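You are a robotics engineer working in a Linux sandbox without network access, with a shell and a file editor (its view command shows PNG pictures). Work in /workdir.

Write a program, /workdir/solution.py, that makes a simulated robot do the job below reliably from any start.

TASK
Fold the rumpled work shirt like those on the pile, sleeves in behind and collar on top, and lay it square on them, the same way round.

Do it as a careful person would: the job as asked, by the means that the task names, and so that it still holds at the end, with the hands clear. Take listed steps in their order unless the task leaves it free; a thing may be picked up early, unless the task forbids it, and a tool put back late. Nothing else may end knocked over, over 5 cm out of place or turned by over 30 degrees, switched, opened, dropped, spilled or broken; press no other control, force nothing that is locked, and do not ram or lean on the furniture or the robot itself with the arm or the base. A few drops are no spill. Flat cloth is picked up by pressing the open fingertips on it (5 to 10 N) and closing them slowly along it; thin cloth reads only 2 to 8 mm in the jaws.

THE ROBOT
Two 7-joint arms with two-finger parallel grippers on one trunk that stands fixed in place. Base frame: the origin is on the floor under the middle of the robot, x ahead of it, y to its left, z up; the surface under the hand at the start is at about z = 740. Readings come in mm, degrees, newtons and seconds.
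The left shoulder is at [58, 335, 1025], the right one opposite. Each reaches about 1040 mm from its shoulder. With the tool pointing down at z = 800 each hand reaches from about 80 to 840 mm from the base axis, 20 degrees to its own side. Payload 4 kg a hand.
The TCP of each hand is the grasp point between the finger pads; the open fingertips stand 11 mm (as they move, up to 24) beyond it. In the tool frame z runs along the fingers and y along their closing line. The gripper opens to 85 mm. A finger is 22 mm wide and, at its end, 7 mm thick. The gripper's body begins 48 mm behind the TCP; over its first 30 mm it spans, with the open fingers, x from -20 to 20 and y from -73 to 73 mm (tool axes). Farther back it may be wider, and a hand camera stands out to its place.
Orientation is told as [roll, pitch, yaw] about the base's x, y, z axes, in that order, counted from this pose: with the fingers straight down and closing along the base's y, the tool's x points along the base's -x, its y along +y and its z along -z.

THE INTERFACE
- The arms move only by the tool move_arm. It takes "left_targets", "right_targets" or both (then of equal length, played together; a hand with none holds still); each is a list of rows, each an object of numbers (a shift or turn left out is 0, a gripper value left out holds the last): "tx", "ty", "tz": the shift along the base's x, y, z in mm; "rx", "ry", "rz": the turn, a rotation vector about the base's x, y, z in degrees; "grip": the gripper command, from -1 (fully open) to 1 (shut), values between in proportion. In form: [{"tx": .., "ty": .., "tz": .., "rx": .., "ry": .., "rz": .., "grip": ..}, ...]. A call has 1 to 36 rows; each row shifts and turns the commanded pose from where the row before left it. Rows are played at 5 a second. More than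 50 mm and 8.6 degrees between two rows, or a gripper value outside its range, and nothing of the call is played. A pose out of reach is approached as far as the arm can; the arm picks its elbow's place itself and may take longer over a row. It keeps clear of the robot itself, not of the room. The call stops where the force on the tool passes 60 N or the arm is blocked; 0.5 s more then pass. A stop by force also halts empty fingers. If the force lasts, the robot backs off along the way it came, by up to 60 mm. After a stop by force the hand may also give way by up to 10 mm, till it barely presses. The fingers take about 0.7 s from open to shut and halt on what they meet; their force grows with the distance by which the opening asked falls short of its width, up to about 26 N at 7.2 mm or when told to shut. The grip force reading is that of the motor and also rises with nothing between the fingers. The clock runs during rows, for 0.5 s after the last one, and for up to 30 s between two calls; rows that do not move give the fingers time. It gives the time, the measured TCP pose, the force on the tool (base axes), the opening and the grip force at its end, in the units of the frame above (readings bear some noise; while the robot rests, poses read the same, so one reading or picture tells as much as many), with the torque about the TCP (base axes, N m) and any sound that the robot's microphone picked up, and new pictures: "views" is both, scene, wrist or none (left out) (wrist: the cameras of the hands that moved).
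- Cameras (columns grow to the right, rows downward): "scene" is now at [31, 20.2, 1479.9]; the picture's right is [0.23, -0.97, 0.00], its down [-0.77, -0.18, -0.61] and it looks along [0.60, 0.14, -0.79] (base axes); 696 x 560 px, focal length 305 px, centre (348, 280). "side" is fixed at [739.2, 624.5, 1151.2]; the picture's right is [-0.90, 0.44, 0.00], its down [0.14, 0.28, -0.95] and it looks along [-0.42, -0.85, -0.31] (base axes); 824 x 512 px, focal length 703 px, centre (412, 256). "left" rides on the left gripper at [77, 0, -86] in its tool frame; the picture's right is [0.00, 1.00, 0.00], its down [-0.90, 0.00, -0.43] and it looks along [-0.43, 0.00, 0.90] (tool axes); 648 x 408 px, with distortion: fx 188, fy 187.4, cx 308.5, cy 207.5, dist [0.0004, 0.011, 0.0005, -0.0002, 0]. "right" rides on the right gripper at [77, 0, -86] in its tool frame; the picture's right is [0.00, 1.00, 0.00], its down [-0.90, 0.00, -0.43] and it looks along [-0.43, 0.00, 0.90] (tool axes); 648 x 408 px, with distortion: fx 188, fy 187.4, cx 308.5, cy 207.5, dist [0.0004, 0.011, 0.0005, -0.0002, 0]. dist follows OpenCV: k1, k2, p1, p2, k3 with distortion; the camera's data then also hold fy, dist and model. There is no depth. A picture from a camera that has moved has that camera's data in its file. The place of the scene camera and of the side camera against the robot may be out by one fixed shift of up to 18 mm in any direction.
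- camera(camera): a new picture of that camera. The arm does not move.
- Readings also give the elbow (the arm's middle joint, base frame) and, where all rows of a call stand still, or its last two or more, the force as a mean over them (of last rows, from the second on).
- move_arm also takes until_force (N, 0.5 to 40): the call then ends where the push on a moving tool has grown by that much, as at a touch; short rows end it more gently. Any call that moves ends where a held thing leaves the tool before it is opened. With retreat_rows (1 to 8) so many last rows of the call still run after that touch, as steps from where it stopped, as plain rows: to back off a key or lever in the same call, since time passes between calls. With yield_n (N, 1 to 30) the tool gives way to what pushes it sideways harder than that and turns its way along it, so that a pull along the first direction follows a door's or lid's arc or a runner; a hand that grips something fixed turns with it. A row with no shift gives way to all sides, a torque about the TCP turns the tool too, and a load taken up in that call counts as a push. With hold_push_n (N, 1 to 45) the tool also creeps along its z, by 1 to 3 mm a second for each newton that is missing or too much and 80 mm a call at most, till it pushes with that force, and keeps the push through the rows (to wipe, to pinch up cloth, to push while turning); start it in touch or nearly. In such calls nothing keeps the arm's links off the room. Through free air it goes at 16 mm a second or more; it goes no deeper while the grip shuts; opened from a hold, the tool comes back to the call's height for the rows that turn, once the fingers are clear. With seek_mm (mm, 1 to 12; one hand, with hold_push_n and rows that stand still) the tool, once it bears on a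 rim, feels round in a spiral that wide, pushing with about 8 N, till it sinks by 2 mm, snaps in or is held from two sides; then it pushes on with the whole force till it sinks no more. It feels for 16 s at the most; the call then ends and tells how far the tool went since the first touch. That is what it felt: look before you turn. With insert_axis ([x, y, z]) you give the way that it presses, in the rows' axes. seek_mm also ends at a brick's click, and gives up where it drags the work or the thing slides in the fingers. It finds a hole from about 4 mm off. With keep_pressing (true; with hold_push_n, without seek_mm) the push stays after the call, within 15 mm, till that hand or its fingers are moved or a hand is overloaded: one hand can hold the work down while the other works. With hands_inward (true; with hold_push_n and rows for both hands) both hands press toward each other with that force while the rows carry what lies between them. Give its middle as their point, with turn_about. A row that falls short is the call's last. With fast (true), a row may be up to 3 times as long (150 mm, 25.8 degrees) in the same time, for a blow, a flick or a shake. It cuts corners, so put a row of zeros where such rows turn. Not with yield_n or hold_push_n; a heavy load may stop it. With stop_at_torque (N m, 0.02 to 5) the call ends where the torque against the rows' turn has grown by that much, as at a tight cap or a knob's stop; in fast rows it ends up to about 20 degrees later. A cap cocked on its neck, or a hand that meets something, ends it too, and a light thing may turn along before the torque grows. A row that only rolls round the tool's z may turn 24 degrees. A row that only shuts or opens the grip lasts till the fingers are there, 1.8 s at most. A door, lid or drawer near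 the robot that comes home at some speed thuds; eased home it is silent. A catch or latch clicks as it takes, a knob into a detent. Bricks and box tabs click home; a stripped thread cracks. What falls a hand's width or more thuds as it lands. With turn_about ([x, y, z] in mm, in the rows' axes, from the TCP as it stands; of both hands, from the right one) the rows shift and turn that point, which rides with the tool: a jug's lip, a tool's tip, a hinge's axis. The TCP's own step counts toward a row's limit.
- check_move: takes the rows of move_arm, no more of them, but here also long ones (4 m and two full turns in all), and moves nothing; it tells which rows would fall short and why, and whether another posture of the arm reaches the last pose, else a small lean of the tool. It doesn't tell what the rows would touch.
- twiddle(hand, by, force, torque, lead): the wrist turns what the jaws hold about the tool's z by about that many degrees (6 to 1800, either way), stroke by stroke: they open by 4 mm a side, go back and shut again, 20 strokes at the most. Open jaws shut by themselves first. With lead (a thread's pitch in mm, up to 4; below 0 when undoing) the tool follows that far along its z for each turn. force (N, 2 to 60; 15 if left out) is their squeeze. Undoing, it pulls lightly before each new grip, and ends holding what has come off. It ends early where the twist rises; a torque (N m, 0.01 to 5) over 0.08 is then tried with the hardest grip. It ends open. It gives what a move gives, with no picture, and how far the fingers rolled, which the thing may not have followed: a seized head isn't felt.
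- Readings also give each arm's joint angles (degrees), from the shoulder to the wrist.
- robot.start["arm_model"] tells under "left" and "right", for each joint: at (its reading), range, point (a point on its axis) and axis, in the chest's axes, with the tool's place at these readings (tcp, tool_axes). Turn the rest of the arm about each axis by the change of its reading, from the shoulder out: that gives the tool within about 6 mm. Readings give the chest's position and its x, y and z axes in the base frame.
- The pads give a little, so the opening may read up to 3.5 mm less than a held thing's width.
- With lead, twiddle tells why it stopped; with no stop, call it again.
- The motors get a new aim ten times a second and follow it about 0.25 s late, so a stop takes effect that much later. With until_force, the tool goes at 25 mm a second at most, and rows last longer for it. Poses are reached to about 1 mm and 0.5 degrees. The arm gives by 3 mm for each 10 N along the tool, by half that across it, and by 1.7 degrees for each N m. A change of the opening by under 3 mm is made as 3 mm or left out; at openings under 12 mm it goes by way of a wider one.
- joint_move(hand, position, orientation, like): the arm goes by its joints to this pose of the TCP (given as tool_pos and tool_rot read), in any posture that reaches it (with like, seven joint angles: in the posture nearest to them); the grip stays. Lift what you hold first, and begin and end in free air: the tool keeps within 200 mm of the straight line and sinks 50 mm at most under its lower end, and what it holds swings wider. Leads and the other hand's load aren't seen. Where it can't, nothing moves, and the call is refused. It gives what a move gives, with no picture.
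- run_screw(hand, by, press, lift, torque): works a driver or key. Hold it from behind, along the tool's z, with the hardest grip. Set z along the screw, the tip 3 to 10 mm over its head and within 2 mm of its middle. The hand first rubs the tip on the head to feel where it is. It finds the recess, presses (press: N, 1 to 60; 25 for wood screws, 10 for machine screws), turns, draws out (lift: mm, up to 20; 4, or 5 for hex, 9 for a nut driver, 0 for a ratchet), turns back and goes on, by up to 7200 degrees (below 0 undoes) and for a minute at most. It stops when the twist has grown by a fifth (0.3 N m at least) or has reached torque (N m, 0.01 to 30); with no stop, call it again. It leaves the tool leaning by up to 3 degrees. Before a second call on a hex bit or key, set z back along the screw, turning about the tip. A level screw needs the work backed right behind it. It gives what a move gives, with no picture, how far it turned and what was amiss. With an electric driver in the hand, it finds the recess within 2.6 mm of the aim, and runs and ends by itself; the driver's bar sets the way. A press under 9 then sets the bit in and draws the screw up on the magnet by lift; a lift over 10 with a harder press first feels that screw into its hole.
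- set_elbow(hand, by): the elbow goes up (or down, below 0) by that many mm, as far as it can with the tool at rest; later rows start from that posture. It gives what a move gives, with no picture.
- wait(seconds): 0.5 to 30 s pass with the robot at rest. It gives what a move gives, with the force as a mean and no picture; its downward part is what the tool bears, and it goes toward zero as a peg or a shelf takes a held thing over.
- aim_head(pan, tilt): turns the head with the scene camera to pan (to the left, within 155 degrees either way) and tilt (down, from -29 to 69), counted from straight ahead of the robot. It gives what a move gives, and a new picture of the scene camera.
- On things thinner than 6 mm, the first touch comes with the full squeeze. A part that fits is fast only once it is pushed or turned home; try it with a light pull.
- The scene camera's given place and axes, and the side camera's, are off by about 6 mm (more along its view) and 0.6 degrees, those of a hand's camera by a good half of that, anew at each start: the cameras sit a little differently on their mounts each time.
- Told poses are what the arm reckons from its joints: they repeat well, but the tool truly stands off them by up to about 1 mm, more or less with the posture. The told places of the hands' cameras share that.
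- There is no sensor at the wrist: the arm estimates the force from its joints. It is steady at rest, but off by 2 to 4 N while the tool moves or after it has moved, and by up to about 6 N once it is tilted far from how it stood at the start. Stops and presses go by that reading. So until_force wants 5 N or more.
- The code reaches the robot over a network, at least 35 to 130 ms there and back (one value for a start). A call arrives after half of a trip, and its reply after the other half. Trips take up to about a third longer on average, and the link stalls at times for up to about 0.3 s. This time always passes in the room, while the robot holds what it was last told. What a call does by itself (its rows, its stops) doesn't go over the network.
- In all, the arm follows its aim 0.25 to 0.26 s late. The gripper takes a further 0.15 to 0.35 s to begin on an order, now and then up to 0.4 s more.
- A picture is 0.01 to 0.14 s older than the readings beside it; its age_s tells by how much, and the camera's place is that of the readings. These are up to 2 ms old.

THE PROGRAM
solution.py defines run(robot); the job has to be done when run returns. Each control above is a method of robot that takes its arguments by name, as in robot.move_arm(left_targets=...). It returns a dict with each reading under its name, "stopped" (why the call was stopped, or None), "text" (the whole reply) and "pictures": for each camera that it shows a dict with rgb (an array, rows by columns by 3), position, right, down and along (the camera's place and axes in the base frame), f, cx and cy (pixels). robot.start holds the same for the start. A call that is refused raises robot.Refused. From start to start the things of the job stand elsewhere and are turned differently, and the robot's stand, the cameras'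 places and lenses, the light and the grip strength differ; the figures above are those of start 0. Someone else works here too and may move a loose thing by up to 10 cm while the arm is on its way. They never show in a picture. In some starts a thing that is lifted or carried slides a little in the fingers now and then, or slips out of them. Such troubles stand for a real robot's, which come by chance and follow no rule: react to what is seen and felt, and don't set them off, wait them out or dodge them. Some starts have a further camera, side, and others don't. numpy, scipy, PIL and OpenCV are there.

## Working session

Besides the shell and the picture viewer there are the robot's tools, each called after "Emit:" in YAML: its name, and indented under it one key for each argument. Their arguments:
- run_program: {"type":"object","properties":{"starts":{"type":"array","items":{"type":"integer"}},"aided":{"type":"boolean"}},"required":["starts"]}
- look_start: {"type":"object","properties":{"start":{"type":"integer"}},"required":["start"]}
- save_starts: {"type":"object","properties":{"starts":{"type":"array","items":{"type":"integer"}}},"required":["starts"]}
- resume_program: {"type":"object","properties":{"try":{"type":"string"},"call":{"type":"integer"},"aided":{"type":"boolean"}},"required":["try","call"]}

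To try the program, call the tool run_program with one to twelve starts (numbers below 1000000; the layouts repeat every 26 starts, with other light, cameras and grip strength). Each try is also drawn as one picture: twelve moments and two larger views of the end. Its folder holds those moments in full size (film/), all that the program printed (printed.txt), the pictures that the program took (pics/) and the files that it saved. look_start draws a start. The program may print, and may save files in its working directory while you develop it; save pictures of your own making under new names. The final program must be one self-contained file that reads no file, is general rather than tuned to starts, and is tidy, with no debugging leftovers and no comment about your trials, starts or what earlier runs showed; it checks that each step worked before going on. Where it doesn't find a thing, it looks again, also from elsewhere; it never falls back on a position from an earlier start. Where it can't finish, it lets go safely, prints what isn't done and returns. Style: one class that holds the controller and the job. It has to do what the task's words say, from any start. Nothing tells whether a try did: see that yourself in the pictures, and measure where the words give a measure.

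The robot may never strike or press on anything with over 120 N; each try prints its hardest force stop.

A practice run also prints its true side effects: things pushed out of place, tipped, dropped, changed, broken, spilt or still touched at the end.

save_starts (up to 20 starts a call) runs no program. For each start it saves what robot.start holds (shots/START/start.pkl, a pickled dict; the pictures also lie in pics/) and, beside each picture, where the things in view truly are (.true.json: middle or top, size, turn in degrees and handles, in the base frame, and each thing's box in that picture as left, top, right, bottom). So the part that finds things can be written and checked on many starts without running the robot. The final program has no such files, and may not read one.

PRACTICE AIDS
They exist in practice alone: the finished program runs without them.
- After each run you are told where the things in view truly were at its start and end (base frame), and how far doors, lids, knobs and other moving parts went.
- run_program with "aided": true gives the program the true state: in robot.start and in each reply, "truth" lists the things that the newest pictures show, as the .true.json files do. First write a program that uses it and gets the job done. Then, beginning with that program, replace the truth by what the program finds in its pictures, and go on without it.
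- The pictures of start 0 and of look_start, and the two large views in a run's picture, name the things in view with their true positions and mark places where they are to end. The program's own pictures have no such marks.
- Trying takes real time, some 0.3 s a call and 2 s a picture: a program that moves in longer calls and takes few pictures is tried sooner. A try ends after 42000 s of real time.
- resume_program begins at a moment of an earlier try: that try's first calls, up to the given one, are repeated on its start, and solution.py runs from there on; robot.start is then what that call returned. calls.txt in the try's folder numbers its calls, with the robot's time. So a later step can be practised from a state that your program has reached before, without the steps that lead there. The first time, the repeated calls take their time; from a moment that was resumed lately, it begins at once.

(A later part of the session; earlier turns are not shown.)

```bash
cd /workdir; sed -n 420,790p src/base.py
```

```text
            if slip and resumed < 3 and self.hold() >= ONE_LAYER:
                number = stages[min(first + int(slip.group(1)), len(stages)) - 1]
                return self.play({hand: way[number:] for hand, way in poses.items()}, fast, views, resumed + 1)
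            if slip:
                raise Slip("the cloth slipped out of the fingers")
            if reply["stopped"]:
                raise Setback(f"the arms were stopped ({reply['stopped']})")
        for hand in poses:
            if np.linalg.norm(np.array(self.state[hand + "_tool_pos"]) - last[hand][0]) > 25:
                raise Setback(f"the {hand} hand fell short")
        return reply

    def glide(self, ways, step=46.0, ease=2, yaws=None, straighten=False, views="none"):
        """Move the fingertips together along polylines, starting and ending gently."""
        lines = {hand: np.vstack([self.tip(hand), way]) for hand, way in ways.items()}
        turns = {hand: (yaws or {}).get(hand, self.yaw[hand]) - self.yaw[hand] for hand in ways}
        legs = np.max([np.linalg.norm(np.diff(line, axis=0), axis=1) for line in lines.values()], axis=0)
        marks = np.append(0, np.cumsum(legs + 1e-6))
        count = ease + 1 + int(max(marks[-1] / step, max(map(abs, turns.values())) / (step / 7)))
        pace = np.minimum(ease + 1, np.minimum(np.arange(1, count + 1), np.arange(count, 0, -1)))
        poses = {}
        for hand, line in lines.items():
            poses[hand] = []
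            for done in np.cumsum(pace) / pace.sum():
                tip = np.array([np.interp(done * marks[-1], marks, line[:, axis]) for axis in range(3)])
                duck = self.duck[hand] * (1 - done * straighten)
                poses[hand].append((tip, attitude(hand, tip, self.yaw[hand] + done * turns[hand], duck), None))
            self.yaw[hand] += turns[hand]
            self.duck[hand] = duck
        return self.play(poses, fast=step > 48, views=views)

    def home(self, hands=HANDS):
        for hand in hands:
            side = np.sign(SHOULDER[hand][1])
            self.call("joint_move", hand=hand, position=[480, 290 * side, 1100], orientation=[0, 0, 180],
                      like=[6, 20, 0, 75, 0, 85, -6 * side])
            self.yaw[hand], self.duck[hand] = 180.0, 0.0

    def park(self, hand, y):
        """Take an idle hand at least as far to its own side as `y`."""
        tip = self.tip(hand)
        if (y - tip[1]) * SHOULDER[hand][1] > 0:
            self.glide({hand: [[440, y, 1075]]}, step=90, ease=1, yaws={hand: 180.0})

    def raise_elbows(self, hands=HANDS):
        """Turning the wrists makes the elbows wander; put them back on top."""
        for hand in hands:
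            if abs(self.swivel(hand)) > 9:
                self.call("set_elbow", hand=hand, by=300)

    # ---- seeing ----

    def scan(self, columns):
        """Hand-camera pictures of the table's whole depth; `columns` gives the y of each hand that looks."""
        rows = [(self.edge + 150, 0.0), (min(self.edge + 420, 640.0), max(0.0, (self.edge - 200) / 9))]
        if np.mean([self.tip(hand)[0] for hand in columns]) > self.edge + 300:
            rows.reverse()
        pictures = []
        for x, lean in rows:
            poses = {}
            for hand, y in columns.items():
                tip = np.array([x + 5 * lean, y, 1075.0])
                upright = attitude(hand, tip, 180.0)
                tilted = leaning((1, 0), lean) * Rotation.from_euler("z", 180, degrees=True)
                poses[hand] = [(tip, tilted if lean and (least_lean(hand, tip, (1, 0)) or 0) < lean else upright, -1.0)]
                self.yaw[hand] = 180.0
            reply = self.play(poses, fast=True, views="wrist")
            pictures += [reply["pictures"][hand] for hand in columns]
        self.raise_elbows()
        return pictures

    def find_workspace(self):
        """Find the table's edge, the pile, and the free stretch of table between it and the other things."""
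        for columns in ({"left": 290, "right": -290}, {"left": 450, "right": -150}):
            pictures = self.scan(columns)
            blue = top_view(pictures, PILE_TOP - 7)[1]
            fits = [self.fit_pile(outline) for outline in outlines(blue > BLUE, 50000)]
            if fits and min(cost for _, cost in fits) < 14:
                break
        else:
            raise Setback("the pile was not found")
        self.pile = min(fits, key=lambda fit: fit[1])[0]
        colours, blue = top_view(pictures, TABLE + 4)
        rows, columns = (MAP_X[:, 0] < 430) & (MAP_X[:, 0] > 170), np.abs(MAP_Y[0]) < 350
        band, bare = colours[rows][:, columns], (blue[rows][:20, columns] < 0.2).all(0)
        change = np.median(np.abs(band / (np.median(band[:20], axis=0) + 1) - 1).max(-1)[:, bare], axis=1)
        self.edge = float(MAP_X[rows, 0][np.argmax(change > 0.22)]) if change.max() > 0.22 else 200.0
        grey = colours.mean(-1)
        other = (grey > 1.3 * cv2.medianBlur(np.minimum(grey, 255).astype(np.uint8), 91)) | (blue < -0.35)
        other &= (MAP_X > self.edge + 30) & (MAP_X < self.edge + 450) & (cv2.erode(grey, np.ones((25, 25))) > 5)
        for outline in outlines(blue > 0.25, 15000):
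            other &= ~region(outline, 25)
        self.locate_pile()
        right = self.pile_edge() + 8
        left = min([y for y in (o[:, 1].min() for o in outlines(other, 400)) if y > right + 300], default=right + 780)
        self.room = left - right
        self.middle = float(np.clip(100, min(right + 380, (left + right) / 2), max(left - 380, (left + right) / 2)))
        self.axis = max(self.edge + 305, 595.0)

    def calibrate(self, hand, xy, height):
        """Find how far a hand's camera sees things off their place: look at the cloth at `xy` twice, half a turn apart."""
        target = np.append(xy, height)
        outward = unit((target - SHOULDER[hand])[:2])
        neutral = heading(outward) + 180
        for lean in range(0, 50, 5):
            tilt = leaning(outward, lean)
            needed = least_lean(hand, target + tilt.apply([0, 0, 330]) + np.append(20 * outward, 0), outward)
            if needed is not None and needed <= lean:
                break
        self.glide({hand: [target + tilt.apply([0, 0, 330])]}, step=90, ease=1, yaws={hand: neutral})
        seen = []
        for yaw in (neutral - 90, neutral, neutral + 90, neutral):
            turn = tilt * Rotation.from_euler("z", yaw, degrees=True)
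            tip = target + turn.apply([CAMERA_OUT * (yaw != neutral), 0, 330])
            reply = self.play({hand: [(tip, turn, -1.0)]}, fast=True, views="none" if yaw == neutral else "wrist")
            self.raise_elbows([hand])
            if yaw != neutral:
                near = np.hypot(MAP_X - xy[0], MAP_Y - xy[1]) < 260
                patches = outlines((top_view([reply["pictures"][hand]], height)[1] > BLUE) & near, 8000)
                seen += [(centre(patch), turn) for patch in patches[:1]]
        if len(seen) == 2 and np.linalg.norm(seen[0][0] - seen[1][0]) < 30:
            self.bias[hand] += seen[0][1].inv().apply(np.append(seen[0][0] - seen[1][0], 0) / 2) * [1, 1, 0]
        self.note("bias " + hand, bias=self.bias[hand], lean=lean)

    @staticmethod
    def fit_pile(outline):
        depth = depth_map(outline)
        return min((refine(depth, sample(whole(FOLDED)), (*outline.mean(0), angle), 30.0) for angle in (-20, 0, 20)),
                   key=lambda fit: fit[1])

    def pile_edge(self):
        """The y of the pile's leftmost point."""
        return place(self.pile, whole(FOLDED))[:, 1].max()

    def view_pile(self, height):
        """The pile, with whatever cloth touches it, seen from straight above."""
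        self.park("left", self.pile[1] + 560)
        for shift in (0, 100, -100):
            colours, blue = top_view(self.scan({"right": max(self.pile[1] + shift, -640.0)}), height)
            patches = outlines((blue > BLUE) & region(place(self.pile, whole(FOLDED)), 220), 50000)
            if patches:
                return View(colours, blue, min(patches, key=lambda patch: np.linalg.norm(centre(patch) - self.pile[:2])))
        raise Setback("the pile was not found again")

    def locate_pile(self):
        """Measure the bare pile; returns its view."""
        for _ in range(3):
            view, before = self.view_pile(PILE_TOP - 6), self.pile
            self.pile = self.fit_pile(view.outline)[0]
            if np.linalg.norm(self.pile[:2] - before[:2]) < 80:
                break
        return view

    def survey(self, height=4.0):
        """Look for the shirt on the free part of the table, then more widely."""
        for spread in (210, 340):
            columns = {"left": min(self.middle + spread, 720.0), "right": self.middle - spread}
            view = self.shirt_in(*top_view(self.scan(columns), TABLE + height))
            if view:
                return view
        raise Setback("the shirt was not found")

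    def shirt_in(self, colours, blue):
        """The view of the largest patch of cloth beside the pile, or None."""
        pile = np.vstack([place(self.pile, whole(FOLDED)) + shift for shift in ((0, 6), (30, -70), (-30, -70))])
        cloth = (blue > BLUE) & ~region(cv2.convexHull(np.float32(pile))[:, 0], 12) & (MAP_X > self.edge - 90)
        patches = outlines(cloth, 8000)
        return View(colours, blue, patches[0]) if patches else None

    # ---- handling cloth ----

    def pinch_pose(self, hand, xy, normal, give, floor=0.0, scoop=0.0, duck=0.0, hover=105.0):
        """Fingertip point, orientation, yaw and awkwardness of a pinch with both fingertips on the table."""
        options = []
        for closing in normal + np.linspace(-give, give, 9):
            outward = toward(closing + 90)
            radial = outward @ unit(xy - SHOULDER[hand][:2])
            outward = outward * np.sign(radial + 1e-6)
            under_wrist = xy + WRIST_TO_TIPS * np.radians(scoop) * toward(closing)
            leans = [least_lean(hand, above(under_wrist, height), outward, duck) for height in (floor, floor + hover - 40)]
            if None not in leans and max(map(abs, leans)) < 56:
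                lean, yaw = max(leans, key=abs), yaw_for(hand, xy, closing)
                turn = leaning(outward, lean) * leaning(toward(closing), -scoop) * Rotation.from_euler("z", yaw, degrees=True)
                tip = above(xy, floor + 9 * abs(np.sin(np.radians(lean))))
                options.append((tip, turn, yaw, (not duck) * abs(lean) + 0.15 * abs(closing - normal) + 80 * duck * (1 - abs(radial))))
        return min(options, key=lambda option: option[3], default=(None, None, None, np.inf))

    def approach(self, goals, width, height=105.0):
        """Turn the wrists where they are, then bring each hand to hover over its (fingertip point, orientation, yaw)."""
        ready, hover = {}, {}
        for hand, (tip, turn, self.yaw[hand]) in goals.items():
            ready[hand] = [(self.tip(hand), attitude(hand, self.tip(hand), self.yaw[hand]), opening(width))]
            hover[hand] = [(tip + height * turn.apply(UP) + rise * UP, turn, None) for rise in (40, 0)]
        for poses in (ready, hover):
            self.play(poses, fast=True)
            self.raise_elbows(goals)

    def pinch(self, spots, width=44.0, floor=0.5, scoop=0.0, lift=30.0, descent=(105, 14, 5)):
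        """Press the open fingertips on the cloth at each hand's spot, shut them, lift, and check the hold."""
        goals = {hand: self.pinch_pose(hand, *spot, floor, scoop, self.duck[hand], descent[0])[:3] for hand, spot in spots.items()}
        if any(tip is None for tip, _, _ in goals.values()):
            raise Setback("the cloth is out of reach")
        self.approach(goals, width, descent[0])
        grasp = {hand: [(tip + height * UP, turn, None) for height in descent[1:]]
                 + [(tip, turn, None), (tip, turn, 1.0), (tip + lift * UP, turn, None)] for hand, (tip, turn, _) in goals.items()}
        self.holding |= set(spots)
        self.play(grasp)
        self.check_hold()

    def pinch_layers(self, rims, width=50.0, floor=0.0):
        """Pinch a thick edge: the inner finger rests on top while the outer one slides along the table toward it."""
        stages, goals, count = {}, {}, int(width / 12)
        for hand, (xy, normal, give) in rims.items():
            yaw = self.pinch_pose(hand, xy - width / 2 * toward(normal), normal, give, floor, 24.0, self.duck[hand])[2]
            if yaw is None:
                raise Setback("the cloth is out of reach")
            closing = normal + wrap(yaw + 90 - normal, 180)
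            stages[hand] = []
            for gap, scoop in zip(np.linspace(width, 14, count), np.linspace(10, 24, count)):
                height = floor + (gap / 2 + 7) * np.sin(np.radians(scoop)) - retraction(gap)
                middle = xy - (width - gap / 2) * toward(closing)
                tip, turn, _, _ = self.pinch_pose(hand, middle, closing, 0.0, height, scoop, self.duck[hand])
                if tip is None:
                    raise Setback("the cloth is out of reach")
                stages[hand].append((tip, turn, opening(gap)))
            goals[hand] = (*stages[hand][0][:2], yaw)
        self.approach(goals, width)
        self.holding |= set(rims)
        self.play({hand: [(poses[0][0] + height * UP, poses[0][1], None) for height in (22, 9, 0)]
                   for hand, poses in stages.items()})
        self.play({hand: poses[1:] + [(*poses[-1][:2], 1.0)] for hand, poses in stages.items()})
        self.check_hold()

    def take(self, view, choose, least=TWO_LAYERS, pinch=None, width=44.0, floor=0.5, **how):
        """Pinch the spots that `choose` finds in a view; after a poor hold, look again and open wider.

        Returns the places that are held and the view in which they were found.
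        """
        for attempt in range(3):
            spots = choose(view)
            try:
                (pinch or self.pinch)(spots, width + 12 * (attempt > 0), min(floor, 2.0) if attempt else floor, **how)
                if self.hold() >= least or attempt == 2:
                    return {hand: spot[0] for hand, spot in spots.items()}, view
            except Slip:
                pass
            self.glide({hand: [above(self.tip(hand)[:2], 12)] for hand in spots}, ease=0)
            self.release({hand: 35 * toward(spot[1]) for hand, spot in spots.items()}, width=30)
            before, view = view, self.survey()
            if np.linalg.norm(centre(view.outline) - centre(before.outline)) > 30:
                raise Setback("the shirt was moved")
        raise Setback("the cloth could not be pinched")

    def hold(self):
        """The thinnest hold of the hands that should hold cloth."""
        return min((self.state[hand + "_width"] for hand in self.holding), default=np.inf)

    def check_hold(self):
        if self.hold() < ONE_LAYER:
            raise Slip("a hand holds no cloth")

    def carry(self, ways, **options):
        self.glide(ways, **options)
        self.check_hold()

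    def release(self, wipes, width=24.0):
        """Open the fingers a little and stroke outward by each hand's shift, which lays the pinched end flat."""
        poses = {}
        for hand, shift in wipes.items():
            tip, turn = self.tip(hand), self.orientation(hand)
            way = [tip + np.append(shift, 0) / 2, tip + np.append(shift, 0), tip + np.append(shift, 90)]
            poses[hand] = [(tip, turn, opening(width))] + [
                (p, attitude(hand, p, self.yaw[hand], self.duck[hand]), None) for p in way]
            self.duck[hand] = 0.0
        self.holding -= set(wipes)
        self.play(poses)

    def lay(self, ends, drop, turn=0.0):
        """Hang the cloth from both hands, then let it down moving away from the robot till they are at `ends`."""
        far = np.mean([xy[0] for xy in ends.values()])
        travel = min(drop + 12, far - NEAREST_HANG)

        def way(*stations):
            return {hand: [above((far - travel + ahead, xy[1]) + ahead / travel * np.array([xy[0] - far, 0]), height)
                           for ahead, height in stations] for hand, xy in ends.items()}

        yaws = {hand: yaw_for(hand, ends[hand], self.yaw[hand] + 90) for hand in HANDS}
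        yaws = {hand: self.yaw[hand] + np.clip(yaws[hand] + turn - self.yaw[hand], -60, 60) for hand in HANDS}
        self.carry(way((0, drop + 40)), step=85, ease=3, yaws=yaws)
        self.carry(way((15, travel - 20), (0.8 * travel, 0.22 * travel), (travel, 8)), ease=1)
        self.release({"left": np.array([38.0, 15.0]), "right": np.array([38.0, -15.0])})

    def put_down(self, hand):
        """Let the shirt down from one hand on the free part of the table."""
        x, y = self.edge + 250, max(min(self.middle, 250.0), self.pile_edge() + 220)
        self.park(*(("right", y - 330) if hand == "left" else ("left", y + 330)))
        self.carry({hand: [above((x, y), 740)]}, step=80, ease=3, yaws={hand: 180.0}, straighten=True)
        self.carry({hand: [above((x, y + 50), 70)]}, step=60, ease=1)
        self.release({hand: np.array([0.0, 10.0])}, width=70)

    def let_go(self):
        """After a setback: put down what is still held up, and clear the hands."""
        held = [hand for hand in HANDS if hand in self.holding and self.state[hand + "_width"] >= ONE_LAYER
                and self.tip(hand)[2] > PILE_TOP + 60]
        self.holding = set(held[:1])
        for hand in HANDS:
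            if hand not in self.holding:
                tip = self.tip(hand)
                self.play({hand: [(tip, self.orientation(hand), opening(50))]})
                if tip[2] < 950:
                    back = np.append(30 * unit(SHOULDER[hand][:2] - tip[:2]), 0)
                    self.glide({hand: [tip + 60 * UP, tip + back + 200 * UP]}, step=70, ease=0, straighten=True)
        for hand in held[:1]:
            self.put_down(hand)
        self.home()

    # ---- spreading the shirt out ----

    def lay_by_diagonal(self, view, aim, floor):
        """Hang the shirt from the spot of its rim nearest to `aim`, take its lowest corner too, and lay it out.

        Returns the two places at which it was let go.
        """
        def choose(seen):
            rim = seen.outline[seen.outline[:, 0] > self.edge + 12]
            point = rim[np.linalg.norm(rim - aim, axis=1).argmin()]
            return seen.rim(point, give=55, inset=28) if heaped else seen.rim(point, give=40)

        heaped = floor > 1
        x, y = self.edge + 210, min(self.middle - 170, 170.0)
        if self.pinch_pose("left", *choose(view), floor, 8, hover=170)[0] is None:
            self.park("left", choose(view)[0][1] + 330)
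            self.take(view, lambda seen: {"right": choose(seen)}, ONE_LAYER, floor=2.0, **HEAP_PINCH)
            self.put_down("right")
            return []
        self.park("right", min(y - 260, choose(view)[0][1] - 340))
        self.take(view, lambda seen: {"left": choose(seen)}, ONE_LAYER, floor=floor, **(HEAP_PINCH if heaped else {}))
        self.park("right", y - 260)
        self.carry({"left": [above((x, y), 860)]}, step=90, ease=3, yaws={"left": 180.0})
        lookout = [x - 20, y - 200, 1030]
        self.carry({"left": [above((x, y + 10), 770), above((x, y + 380), 420)], "right": [self.tip("right"), lookout]},
                   step=60, ease=1, yaws={"right": 180.0})
        tail = self.pinch_tail(lookout)
        half = min(y + 780 - tail[1], 720.0, self.room - 70) / 2
        far = min(self.edge + 530, 850.0)
        ends = {"left": np.array([far, self.middle + half - 10]), "right": np.array([far, self.middle - half - 10])}
        self.lay(ends, 530)
        return list(ends.values())

    def pinch_tail(self, lookout):
        """Pinch with the right hand the end of the shirt that trails on the table from the left; returns its place."""
        for attempt in range(4):
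            view = self.shirt_in(*top_view([self.call("camera", camera="right")["pictures"]["right"]], TABLE + 4))
            spot = view and view.rim(view.farthest([0, -1]), give=40, inset=13 + 6 * attempt)
            if not spot or spot[0][1] > self.tip("left")[1] - 130:
                self.carry({"left": [self.tip("left") + [0, 90, -90]]}, ease=1)
                continue
            try:
                self.pinch({"right": spot}, min(44 + 14 * attempt, 72))
                return spot[0]
            except Slip:
                self.holding.discard("right")
                self.check_hold()
                self.play({"right": [(self.tip("right"), self.orientation("right"), -1.0)]})
                self.glide({"right": [lookout]}, step=90, ease=0, yaws={"right": 180.0})
        raise Setback("the lowest corner could not be pinched")

    def lay_by_side(self, view, pose, sign, lies_open):
        """Take one side by its shoulder and hem corner, and lay the shirt along the table with that side farthest."""
        def choose(seen):
            return {"left": seen.rim(place(pose, SHOULDER_HOLD * [sign, 1]), give=30),
```

```bash
cd /workdir; sed -n 790,1151p src/base.py
```

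```text
            return {"left": seen.rim(place(pose, SHOULDER_HOLD * [sign, 1]), give=30),
                    "right": seen.rim(seen.hem_corner(pose, sign), give=40)}

        held, _ = self.take(view, choose)
        between = held["left"] - held["right"]
        span = np.clip(np.linalg.norm(between) + 2, 530, 580) if lies_open else 540.0
        hem = self.middle - 330
        ends = {"left": np.array([self.axis + 208, hem + span]), "right": np.array([self.axis + 208, hem])}
        self.lay(ends, SHIRT[:, 0].max() + SHOULDER_HOLD[0] - 10, turn=wrap(90 - heading(between)) / 2)
        return [ends["right"] + [30, -15]]

    def open_pose(self, view):
        """The shirt's pose if it lies open with its collar to the left, else None; and its flaws, under 1 if flat."""
        points, normals = sample(whole(SHIRT))
        body = np.abs(points[:, 0]) < 241
        guess = search(view.depth, view.outline, (points[body], normals[body]), np.zeros(2), range(66, 120, 6))[0]
        pose, corners, neck, cost = view.frame(guess, 200)
        length, skew = np.linalg.norm(neck[:2] - pose[:2]), abs(wrap(neck[2] - pose[2]))
        slant = abs(wrap(heading(corners[-1] - corners[1]) - 90 - pose[2]))
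        width = min(np.ptp(view.edges(pose, along)) for along in (40, 200, 330))
        creases = view.creases(pose, FOLD, 30, 600)
        self.note("flat?", pose=pose, collar=cost, length=length, skew=skew, hem=slant, width=width, up=view.face_up(pose), creases=creases)
        if cost > 7 or not 590 < length < 690 or max(skew, slant) > 16 or width < 385:
            return None, np.inf
        return pose, max(cost / 6, abs(length - 650) / 30, skew / 9, slant / 8, (470 - width) / 40, creases / 0.055)

    def clear_side(self, view, ends):
        """A side that shows from its hem corner to its shoulder: whether the collar is to the left, sign and pose."""
        sides = []
        for sign in (1, -1):
            pose, cost = view.side(sign)
            expected = any(np.linalg.norm(place(pose, (240 * sign, 0)) - end) < 130 for end in ends)
            leftward = 20 < wrap(pose[2]) < 160
            self.note("side", sign=sign, pose=pose, cost=cost, expected=expected, up=view.face_up(pose))
            if cost < (13.5 if expected and leftward else 10):
                sides.append((cost, leftward, sign, pose))
        return min(sides, key=lambda side: side[0], default=(0, False, 0, None))[1:]

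    def spread(self):
        """Lay the shirt flat and face down along the table; returns its view and pose."""
        ends, flips, misses = [], 0, 0
        while True:
            view = self.survey()
            pose, flaws = self.open_pose(view)
            lies_open = pose is not None
            if lies_open and not view.face_up(pose) and flaws < max(1, flips / 3):
                return view, pose
            if self.lays >= MOST_LAYS:
                raise Setback("the shirt would not lie flat")
            self.lays += 1
            leftward, sign, pose = (True, -1, pose) if lies_open else self.clear_side(view, ends)
            try:
                if leftward and misses < 2 and (lies_open or flips < 3):
                    ends, flips = self.lay_by_side(view, pose, sign, lies_open), flips + 1
                elif sign and misses < 2:
                    ends, flips = self.lay_by_diagonal(view, place(pose, (335 * sign, 545)), 0.5), 0
                else:
                    aim, floor = (NEAR, 0.5) if ends else (RIGHT, 7.0) if self.lays == 1 else (LEFT, 2.0)
                    ends, flips = self.lay_by_diagonal(view, aim, floor), 0
                misses = 0
            except Setback as setback:
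                print(f"Spreading the shirt again: {setback}.")
                self.let_go()
                ends, misses = [], misses + 1

    # ---- folding ----

    def check(self, faults):
        """Raise the first of the named faults that is present; the last attempt goes on regardless."""
        present = [name for name, found in faults.items() if found]
        if present and self.strict:
            raise Setback(present[0])
        return present

    def fold_over(self, spots, targets, stretch):
        """Swing the pinched edge over in an arc from `spots` to `targets`, drawing it out by `stretch` on the way."""
        apart = stretch / 2 * unit(spots["left"] - spots["right"])
        ways = {}
        for hand, outward in zip(HANDS, (apart, -apart)):
            middle, radius = (spots[hand] + targets[hand]) / 2, (spots[hand] - targets[hand]) / 2
            ways[hand] = [above(middle + radius * np.cos(angle) + outward * min(angle / 2, 1),
                                14 + 0.8 * np.linalg.norm(radius) * np.sin(angle))
                          for angle in np.radians([25, 50, 75, 105, 130, 155, 180])]
        self.carry(ways, step=36.0, ease=1)

    def fold_side(self, view, pose, sign, stops):
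        """Fold the far (+1) or the near (-1) side with its sleeve onto the back; returns the new view and pose.

        `stops` tells for each hand how far short of the middle line it lets go.
        """
        def choose(seen):
            if sign > 0:
                shoulder = seen.rim(place(pose, (268, 590)), give=55)
            else:
                out = np.clip(place(pose, (0, 560))[0] - self.edge - 18, 265, 295)
                shoulder = seen.rim(place(pose, (-out, np.interp(out, SHIRT[5:3:-1, 0], SHIRT[5:3:-1, 1]))), give=30)
            return {"left": shoulder, "right": seen.rim(seen.hem_corner(pose, sign), give=40)}

        held, seen = self.take(view, choose, lift=15)
        pose = seen.follow(view, pose, pose)
        if sign < 0:
            # The sleeve's end trails behind the hand and has to come to lie inside the fold.
            stops["left"] = min(stops["left"] + 287 + unplace(pose, held["left"])[0], 72)
        self.fold_over(held, {hand: place(pose, (sign * stops[hand], unplace(pose, xy)[1])) for hand, xy in held.items()},
                       self.stretch[sign < 0])
        self.release({hand: place((0, 0, pose[2]), (-wipe * sign, 0)) for hand, wipe in (("left", 36), ("right", 50))})
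        view = self.survey(7)
        pose = view.follow(seen, pose, pose, 90.0) if sign > 0 else pose
        self.note("sides", held=[unplace(pose, xy) for xy in held.values()], stops=list(stops.values()), pose=pose, edges=[view.edges(pose, a) for a in (40, 150, 300, 450, 570)], neck=unplace(pose, view.frame(pose, 120)[2][:2]))
        return view, pose

    def fold_sides(self, view, pose):
        """Fold both sides in, a little deeper at the hem; the second fold makes up in part for the first."""
        view, pose = self.fold_side(view, pose, 1, {"left": 98.0, "right": 42.0})
        excess = {hand: np.mean([view.edges(pose, along)[1] for along in stations]) - wanted
                  for hand, stations, wanted in (("left", (400, 460, 520), 138), ("right", (60, 130, 200), 128))}
        self.check({"the first side is not folded straight": max(map(abs, excess.values())) > 32})
        view, pose = self.fold_side(view, pose, -1, {hand: stop - np.clip(excess[hand], -24, 24)
                                                     for hand, stop in (("left", 60.0), ("right", 58.0))})
        widths = [np.ptp(view.edges(pose, along)) for along in range(300, 541, 40)]
        self.check({"the sides are not folded straight": max(abs(np.mean(widths) - 274) / 26, np.ptp(widths) / 45) > 1})
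        return view, pose

    def far_and_near(self, spots):
        """Share out two spots that lie one behind the other; the near hand ducks under the far one's arm."""
        spots = sorted(spots, key=lambda spot: -spot[0][0])
        far, near = min((HANDS, HANDS[::-1]), key=lambda hands: max(
            self.pinch_pose(hand, *spot, 3.0)[3] for hand, spot in zip(hands, spots)) + 8 * (hands[0] == "right"))
        self.duck[near] = 1.0
        return dict(zip((far, near), spots))

    def fold_hem(self, view, pose):
        """Roll the hem over onto the shoulders; returns the package's view and pose."""
        def choose(seen):
            return self.far_and_near([(place(pose, (across, seen.ends(pose, across)[0] + 9)), pose[2] + 180, 45.0)
                                      for across in seen.edges(pose, 40) + (20, -20)])

        pose = view.frame(pose, 120)[0]
        held, view = self.take(view, choose, width=52.0, floor=2.0, scoop=4, lift=20)
        pose, _, neck, _ = view.frame(pose, 120)
        length, way = np.linalg.norm(neck[:2] - pose[:2]), toward(pose[2])
        drag = place(pose, (0, 620))[1] - max(300.0, self.pile_edge() + 375)
        if drag > 40:
            self.carry({hand: [above(xy + 8 * way, 70), above(xy + (12 - drag) * way, 70)] for hand, xy in held.items()}, ease=1)
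            pose, held = np.append(pose[:2] - drag * way, pose[2]), {hand: xy - drag * way for hand, xy in held.items()}
        reach = 2 * (length + GROWTH - FOLDED_LENGTH) - 20
        stations = ((30, 75), (110, 85), (reach - 150, 85), (reach - 40, 46), (reach, 28))
        self.carry({hand: [above(xy + ahead * way, height) for ahead, height in stations] for hand, xy in held.items()}, ease=1)
        self.release({hand: 54 * way + 12 * unit(xy - sum(held.values()) / 2) for hand, xy in held.items()})
        view = self.survey(12)
        pose = view.package(pose)
        self.check_package(view, pose)
        return view, pose

    def check_package(self, view, pose):
        edges = np.array([view.edges(pose, along) for along in range(30, 271, 10)])
        width, length = np.median(np.ptp(edges, axis=1)), view.length(pose)
        neck = view.frame(np.append(place(pose, (0, length - 670)), pose[2]), 120)[2]
        self.note("package", pose=pose, edges=edges[::4], ends=[view.ends(pose, a) for a in (-115, -75, 0, 75, 115)], neck=unplace(pose, neck[:2]))
        print(f"The folded shirt measures {width:.0f} by {length:.0f} mm.")
        self.check({"the folded shirt is not of the pile's size": max(abs(width - 2 * FOLD), abs(length + GROWTH - FOLDED_LENGTH)) > TOLERANCE,
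                    "something sticks out of the folded shirt": np.abs(edges).max() > width / 2 + 20,
                    "the collar is not in the middle": abs(unplace(pose, neck[:2])[0]) > TOLERANCE})

    # ---- stacking ----

    def slide_pile(self, target):
        """Push the pile sideways to the pose `target` with the right hand's spread fingertips, low on its side."""
        way = target[:2] - self.pile[:2]
        across = place((0, 0, self.pile[2]), (1, 0))
        normal = heading(across * np.sign(way @ across))
        slant = np.clip(wrap(heading(way) - normal), -28, 28)
        push = toward(normal + slant)
        contact = self.pile[:2] - push * (FOLD + 9) / np.cos(np.radians(slant))
        distance = way @ push
        yaw = yaw_for("right", contact + way / 2, self.pile[2])

        def low(mark, height=0.0):
            xy, turned = contact + mark * push, (target[2] - self.pile[2]) * np.clip(2 * mark / distance, 0, 1)
            for skew in range(0, 50, 3):
                outward = toward(self.pile[2] + turned - 90 + skew)
                lean = least_lean("right", above(xy, 60 * (mark < 0)), outward)
                if lean is not None and lean < 30:
                    break
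            else:
                raise Setback("the pile's side is out of reach")
            if way[1] < 0:
                lean = max(lean, 15.0) if lean > -1 else lean
            elif lean > 9:
                # Turn the hand so that neither fingertip stands higher than the lowest shirt.
                turned += max(0.0, skew - np.degrees(np.arcsin(0.14 / np.sin(np.radians(lean)))))
            turn = leaning(outward, lean) * Rotation.from_euler("z", yaw + turned, degrees=True)
            return above(xy, height + 2.5 + np.abs(turn.as_matrix()[2, :2]) @ [11, 33] - retraction(52)), turn, opening(52)

        self.approach({"right": (*low(-45)[:2], yaw)}, 52)
        self.play({"right": [low(-45, 40), low(-45, 12), low(-45)]})
        self.note("down", plan=low(-45)[0], off=self.tip("right") - low(-45)[0])
        self.play({"right": [low(-35), low(-25)]})
        self.note("down", plan=low(-25)[0], off=self.tip("right") - low(-25)[0])
        if self.tip("right")[2] > low(-25)[0][2] + 5:
            raise Setback("the fingers did not get down beside the pile")
        marks = np.append([-15, -5, 5, 17], np.linspace(32, max(distance - 10, 32), 2 + int(distance / 26)))
        self.play({"right": [low(mark) for mark in marks[marks < distance]]
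                   + [low(distance), low(distance - 15), low(distance - 40, 5), low(distance - 40, 150)]})
        self.yaw["right"] += target[2] - self.pile[2]
        self.pile = np.append(self.pile[:2] + distance * push, target[2])

    def square_pile(self):
        """Measure the pile, and push its top shirt back if a push has slid it along the one below."""
        for _ in range(3):
            left, right = self.locate_pile().edges(self.pile, 0)
            self.note("pile width", edges=[left, right])
            if right - left < 2 * FOLD + 25:
                return
            self.pile[:2] = place(self.pile, (left + FOLD, 0))
            self.slide_pile(np.append(place(self.pile, (right - left - 2 * FOLD + 15, 0)), self.pile[2]))
        raise Setback("the pile is not square")

    def fetch_pile(self, view):
        """Slide the pile toward the folded shirt if the left hand could not otherwise reach over it."""
        self.locate_pile()
        for attempt in range(3):
            corners = place(self.pile, [(-115, 205), (-115, -180)]) - SHOULDER["left"][:2]
            wanted = max(-y - np.sqrt(max(reach ** 2 - x ** 2, 0)) for (x, y), reach in zip(corners, (930, 860)))
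            distance = min(wanted, view.outline[:, 1].min() - self.pile_edge() - 70)
            if distance < (50 if attempt else 30):
                return
            if self.pile_home is None:
                self.pile_home = self.pile.copy()
            self.slide_pile(self.pile + [0, distance, 0])
            self.square_pile()
        raise Setback("the pile could not be brought within reach")

    def return_pile(self):
        """Push the pile back to where it stood."""
        for attempt in range(4):
            if self.pile_home is None or abs(self.pile_home[1] - self.pile[1]) < 18:
                return
            if attempt < 3:
                before, pose = self.view_pile(PILE_TOP + 5), self.pile
                self.slide_pile(self.pile_home)
                self.pile = self.view_pile(PILE_TOP + 5).follow(before, pose, self.pile)
                self.note("returned", pose=self.pile, home=self.pile_home)
        raise Setback("the pile is not back in its place")

    def stack(self, view, pose):
        """Lift the package by its fold, turn it, and lay it on the pile collar first, toward the robot."""
        def choose(seen):
            self.duck["right"] = 1.6
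            spots = zip(HANDS, seen.edges(pose, 45)[::-1] + (-32, 32))
            return {hand: (place(pose, (across, seen.ends(pose, across)[0] - 7)), pose[2] + 180, 20.0) for hand, across in spots}

        _, view = self.take(view, choose, ALL_LAYERS, self.pinch_layers, width=50.0, floor=0.0)
        pose = view.package(np.append(place(pose, (0, -40)), pose[2]))
        across, bites = (dict(zip(HANDS, values)) for values in unplace(pose, [self.tip(hand)[:2] for hand in HANDS]).T)
        bite = np.mean(list(bites.values()))
        # The hand that holds nearer to the collar stays lower, so that the shirt hangs straight.
        lower = {hand: bites[hand] - bite for hand in HANDS}
        hang, lift = view.length(pose) - 45, PILE_TOP - TABLE
        last = 47 - (view.length(pose) + GROWTH) / 2
        self.note("stack", pose=pose, held=[unplace(pose, self.tip(hand)[:2]) for hand in HANDS], hang=hang)
        self.carry({hand: [above(place(pose, (across[hand], bite + ahead * hang)), rise * hang + 15 - lower[hand])
                           for ahead, rise in ((0, 0.1), (0.15, 0.5), (0.3, 0.9), (0.2, 1.15))] for hand in HANDS}, step=38)
        self.on_pile = True
        origin, start = place(pose, (0, bite + 0.2 * hang)), place(self.pile, (0, last + hang + 25))
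        turn = wrap(self.pile[2] + 180 - pose[2])
        yaws = {}
        for hand in HANDS:
            neutral = heading(self.pile[:2] - SHOULDER[hand][:2]) + 180
            yaws[hand] = np.clip(self.yaw[hand] + turn, neutral - 115, neutral + 115)
        route = [(*(origin + (start - origin) * done), pose[2] + turn * done) for done in np.linspace(0.2, 1, 5)]
        self.carry({hand: [above(place(stop, (across[hand], 0)), hang + lift + 35 - lower[hand]) for stop in route]
                    for hand in HANDS}, yaws=yaws, step=38, ease=5, straighten=True)
        stations = ((hang + 25, hang, 0), (hang - 25, hang - 40, 0), (90, 70, 0.3), (35, 30, 1), (0, 20, 1))
        self.carry({hand: [above(place(self.pile, (-across[hand], last + ahead + flat * lower[hand])),
                                 lift + height - (1 - flat) * lower[hand]) for ahead, height, flat in stations]
                    for hand in HANDS}, step=36)
        self.release({hand: place((0, 0, self.pile[2]), (0, -36)) for hand in HANDS}, width=40)

    def check_stack(self):
        """Check that the shirt lies on the pile, print up and within its edges; returns the faults."""
        view = self.view_pile(PILE_TOP + 10)
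        overhang = (np.abs(unplace(self.pile, view.outline)).max(0) - (FOLD, FOLDED_LENGTH / 2)).max()
        lettering = unplace(self.pile, view.lettering())
        offset, slant = np.inf, np.inf
        if len(lettering) > 40:
            offset, slant = lettering.mean(0)[0], np.degrees(np.arctan(np.polyfit(*lettering.T, 1)[0]))
        self.note("placed", edges=[view.edges(self.pile, a) for a in (-150, -75, 0, 60, 120)], ends=[view.ends(self.pile, a) for a in (-115, -75, 0, 75, 115)], print=lettering.mean(0) if len(lettering) else 0, slant=slant, creases=view.creases(self.pile, 110, -150, 90))
        print(f"On the pile it overhangs by {overhang:.0f} mm, and its print is {abs(offset):.0f} mm off the middle.")
        return self.check({"the shirt overhangs the pile": overhang > TOLERANCE + 5,
                           "the shirt does not lie square on the pile": abs(offset) > TOLERANCE + 5 or abs(slant) > 15})

    def clear_pile(self):
        """Take the shirt off the pile if it touches it, and put it down on the free part of the table."""
        for angle in (130, -130, 20, 160, -30):
            beside = self.shirt_in(*top_view(self.scan({"left": self.middle + 210, "right": self.middle - 210}), TABLE + 4))
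            if beside and beside.outline[:, 1].min() > self.pile_edge() + 35:
                self.on_pile = False
                return
            view = self.view_pile(PILE_TOP)
            spot = view.rim(view.farthest(toward(self.pile[2] + angle)), give=55, inset=24)
            raised = (np.abs(unplace(self.pile, spot[0])) < (FOLD + 40, FOLDED_LENGTH / 2 + 40)).all()
            try:
                self.pinch({"right": spot}, floor=2.0 + raised * (PILE_TOP - TABLE), lift=120, **HEAP_PINCH)
                self.put_down("right")
            except Setback:
                self.let_go()
        raise Setback("the shirt could not be taken off the pile")

    # ---- the job ----

    def prepare(self):
        self.home()
        self.find_workspace()
        self.calibrate("right", self.pile[:2], PILE_TOP - 6)
        heap = centre(self.survey(30).outline)
        self.park("right", heap[1] - 450)
        self.calibrate("left", heap, TABLE + 30)

    def start_over(self):
        self.let_go()
        if self.on_pile:
            self.clear_pile()
        self.locate_pile()
        self.return_pile()

    def fold_and_stack(self):
        """Returns what is amiss with the shirt on the pile."""
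        view, pose = self.fold_hem(*self.fold_sides(*self.spread()))
        self.fetch_pile(view)
        self.stack(view, pose)
        return self.check_stack()

    def run(self):
        troubles = (Setback, self.robot.Refused)
        undone, prepared = [], False
        for attempt in range(ATTEMPTS):
            self.strict = attempt < ATTEMPTS - 1 and self.lays < MOST_LAYS - 5
            try:
                if prepared:
                    self.start_over()
                else:
                    self.prepare()
                    prepared = True
                undone = self.fold_and_stack()
                break
            except troubles as trouble:
                print(f"Attempt {attempt + 1} did not work out: {trouble}.")
                undone = [f"the shirt is not folded and stacked ({trouble})"]
        for step in (self.let_go, self.return_pile, self.home):
            try:
                step()
            except troubles as trouble:
                undone.append(str(trouble))
        print("Not done: " + "; ".join(undone) + "." if undone else "The shirt lies folded on the pile.")

    def note(self, what, **facts):
        pass


def run(robot):
    ShirtFolder(robot).run()
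```

```bash
cd /workdir; cat dev/lays.py; cat dev/sum.sh; cat dev/stages.py; cat dev/zoom.py; ls runs | tail -30
```

```text
import re,sys,glob,numpy as np
for f in sorted(sum([glob.glob(f'/workdir/runs/{r}_*/log.txt') for r in sys.argv[1:]],[])):
    held=None; st=0; hs=[]
    for l in open(f):
        m=re.match(r'#(\d+) \[\S+ (\S+?)\(.*L\[(.*?)\] w(\S+).*R\[(.*?)\] w(\S+)',l)
        if m:
            L,R=[np.array(eval(m.group(i))) for i in(3,5)]
            if m.group(2).startswith('pinch<'): held=(L,R,m.group(4),m.group(6))
            if m.group(2)=='lay<lay_by_side': end=(L,R); st=1
        if st and 'flat?' in l:
            d=lambda a:np.linalg.norm((a[0]-a[1])[:2])
            print(f.split('/')[-2],'held %.0f end %.0f'%(d(held),d(end)),'w',held[2:],'ang %.0f'%np.degrees(np.arctan2(*(held[0]-held[1])[1::-1])),'far',end[0][0],end[1][0],l.split('>> flat?')[1].strip()); st=0
#!/bin/bash
for d in /workdir/runs/$1_start*; do echo "=== ${d##*/}"; grep -E 'PRINT|>> (flat|sides|package|placed|true|stack|returned)|QUIT' $d/log.txt | sed 's/, /,/g; s/\.0\b//g; s/^ *>> //' | uniq | cut -c1-300; done
# stages.py scale run... : flat, far fold, near fold, package, placed views (last of each) per run
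import sys,re,subprocess
a=[]
for r in sys.argv[2:]:
    cur=0; st={}
    for l in open(f'/workdir/runs/{r}/log.txt'):
        m=re.match(r'#(\d+)',l)
        if m: cur=int(m.group(1))
        if '>> flat?' in l: flat=cur; k=0
        if '>> sides' in l:
            k+=1; st[k]=cur
            if k==1: st={0:flat,1:cur}
        if '>> package' in l: st[3]=cur
        if '>> placed' in l: st[4]=cur
    if st: a+=[f'{r}/{st.get(i,st[max(st)])}' for i in range(5)]
subprocess.run(['python3','/workdir/dev/zoom.py','z','5',sys.argv[1]]+a)
# zoom.py out cols scale files... : crop around the shirt outline stored in viewNNN.npz
import sys,cv2,numpy as np
sys.path.insert(0,'/workdir/src'); from base import to_cell
out,cols,sc=sys.argv[1],int(sys.argv[2]),float(sys.argv[3]); ims=[]
for f in sys.argv[4:]:
    r,n=f.split('/'); d=np.load(f'/workdir/runs/{r}/view{int(n):03d}.npz'); c=to_cell(d['o']); a,b=np.maximum(c.min(0)-15,0).astype(int),(c.max(0)+15).astype(int)
    im=np.clip((d['c'][a[1]:b[1],a[0]:b[0],::-1].astype(float)-20)*1.6,0,255).astype(np.uint8); im=cv2.resize(im,None,fx=sc,fy=sc,interpolation=cv2.INTER_CUBIC)
    cv2.putText(im,f.replace('_start','.'),(4,14),0,.45,(0,255,255),1); ims.append(im)
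sys.path.insert(0,'/workdir/dev'); from montage import montage
cv2.imwrite(f'/workdir/view/{out}.png',montage(ims,cols))
017_start12
017_start20
017_start22
017_start3
017_start6
017_start9
018_start100
018_start126
018_start152
018_start22
018_start48
018_start74
019_start20
019_start22
019_start3
019_start48
019_start74
019_start9
020_start18
020_start21
020_start22
020_start3
020_start6
020_start8
021_start1
021_start11
021_start18
021_start21
021_start6
021_start8
```

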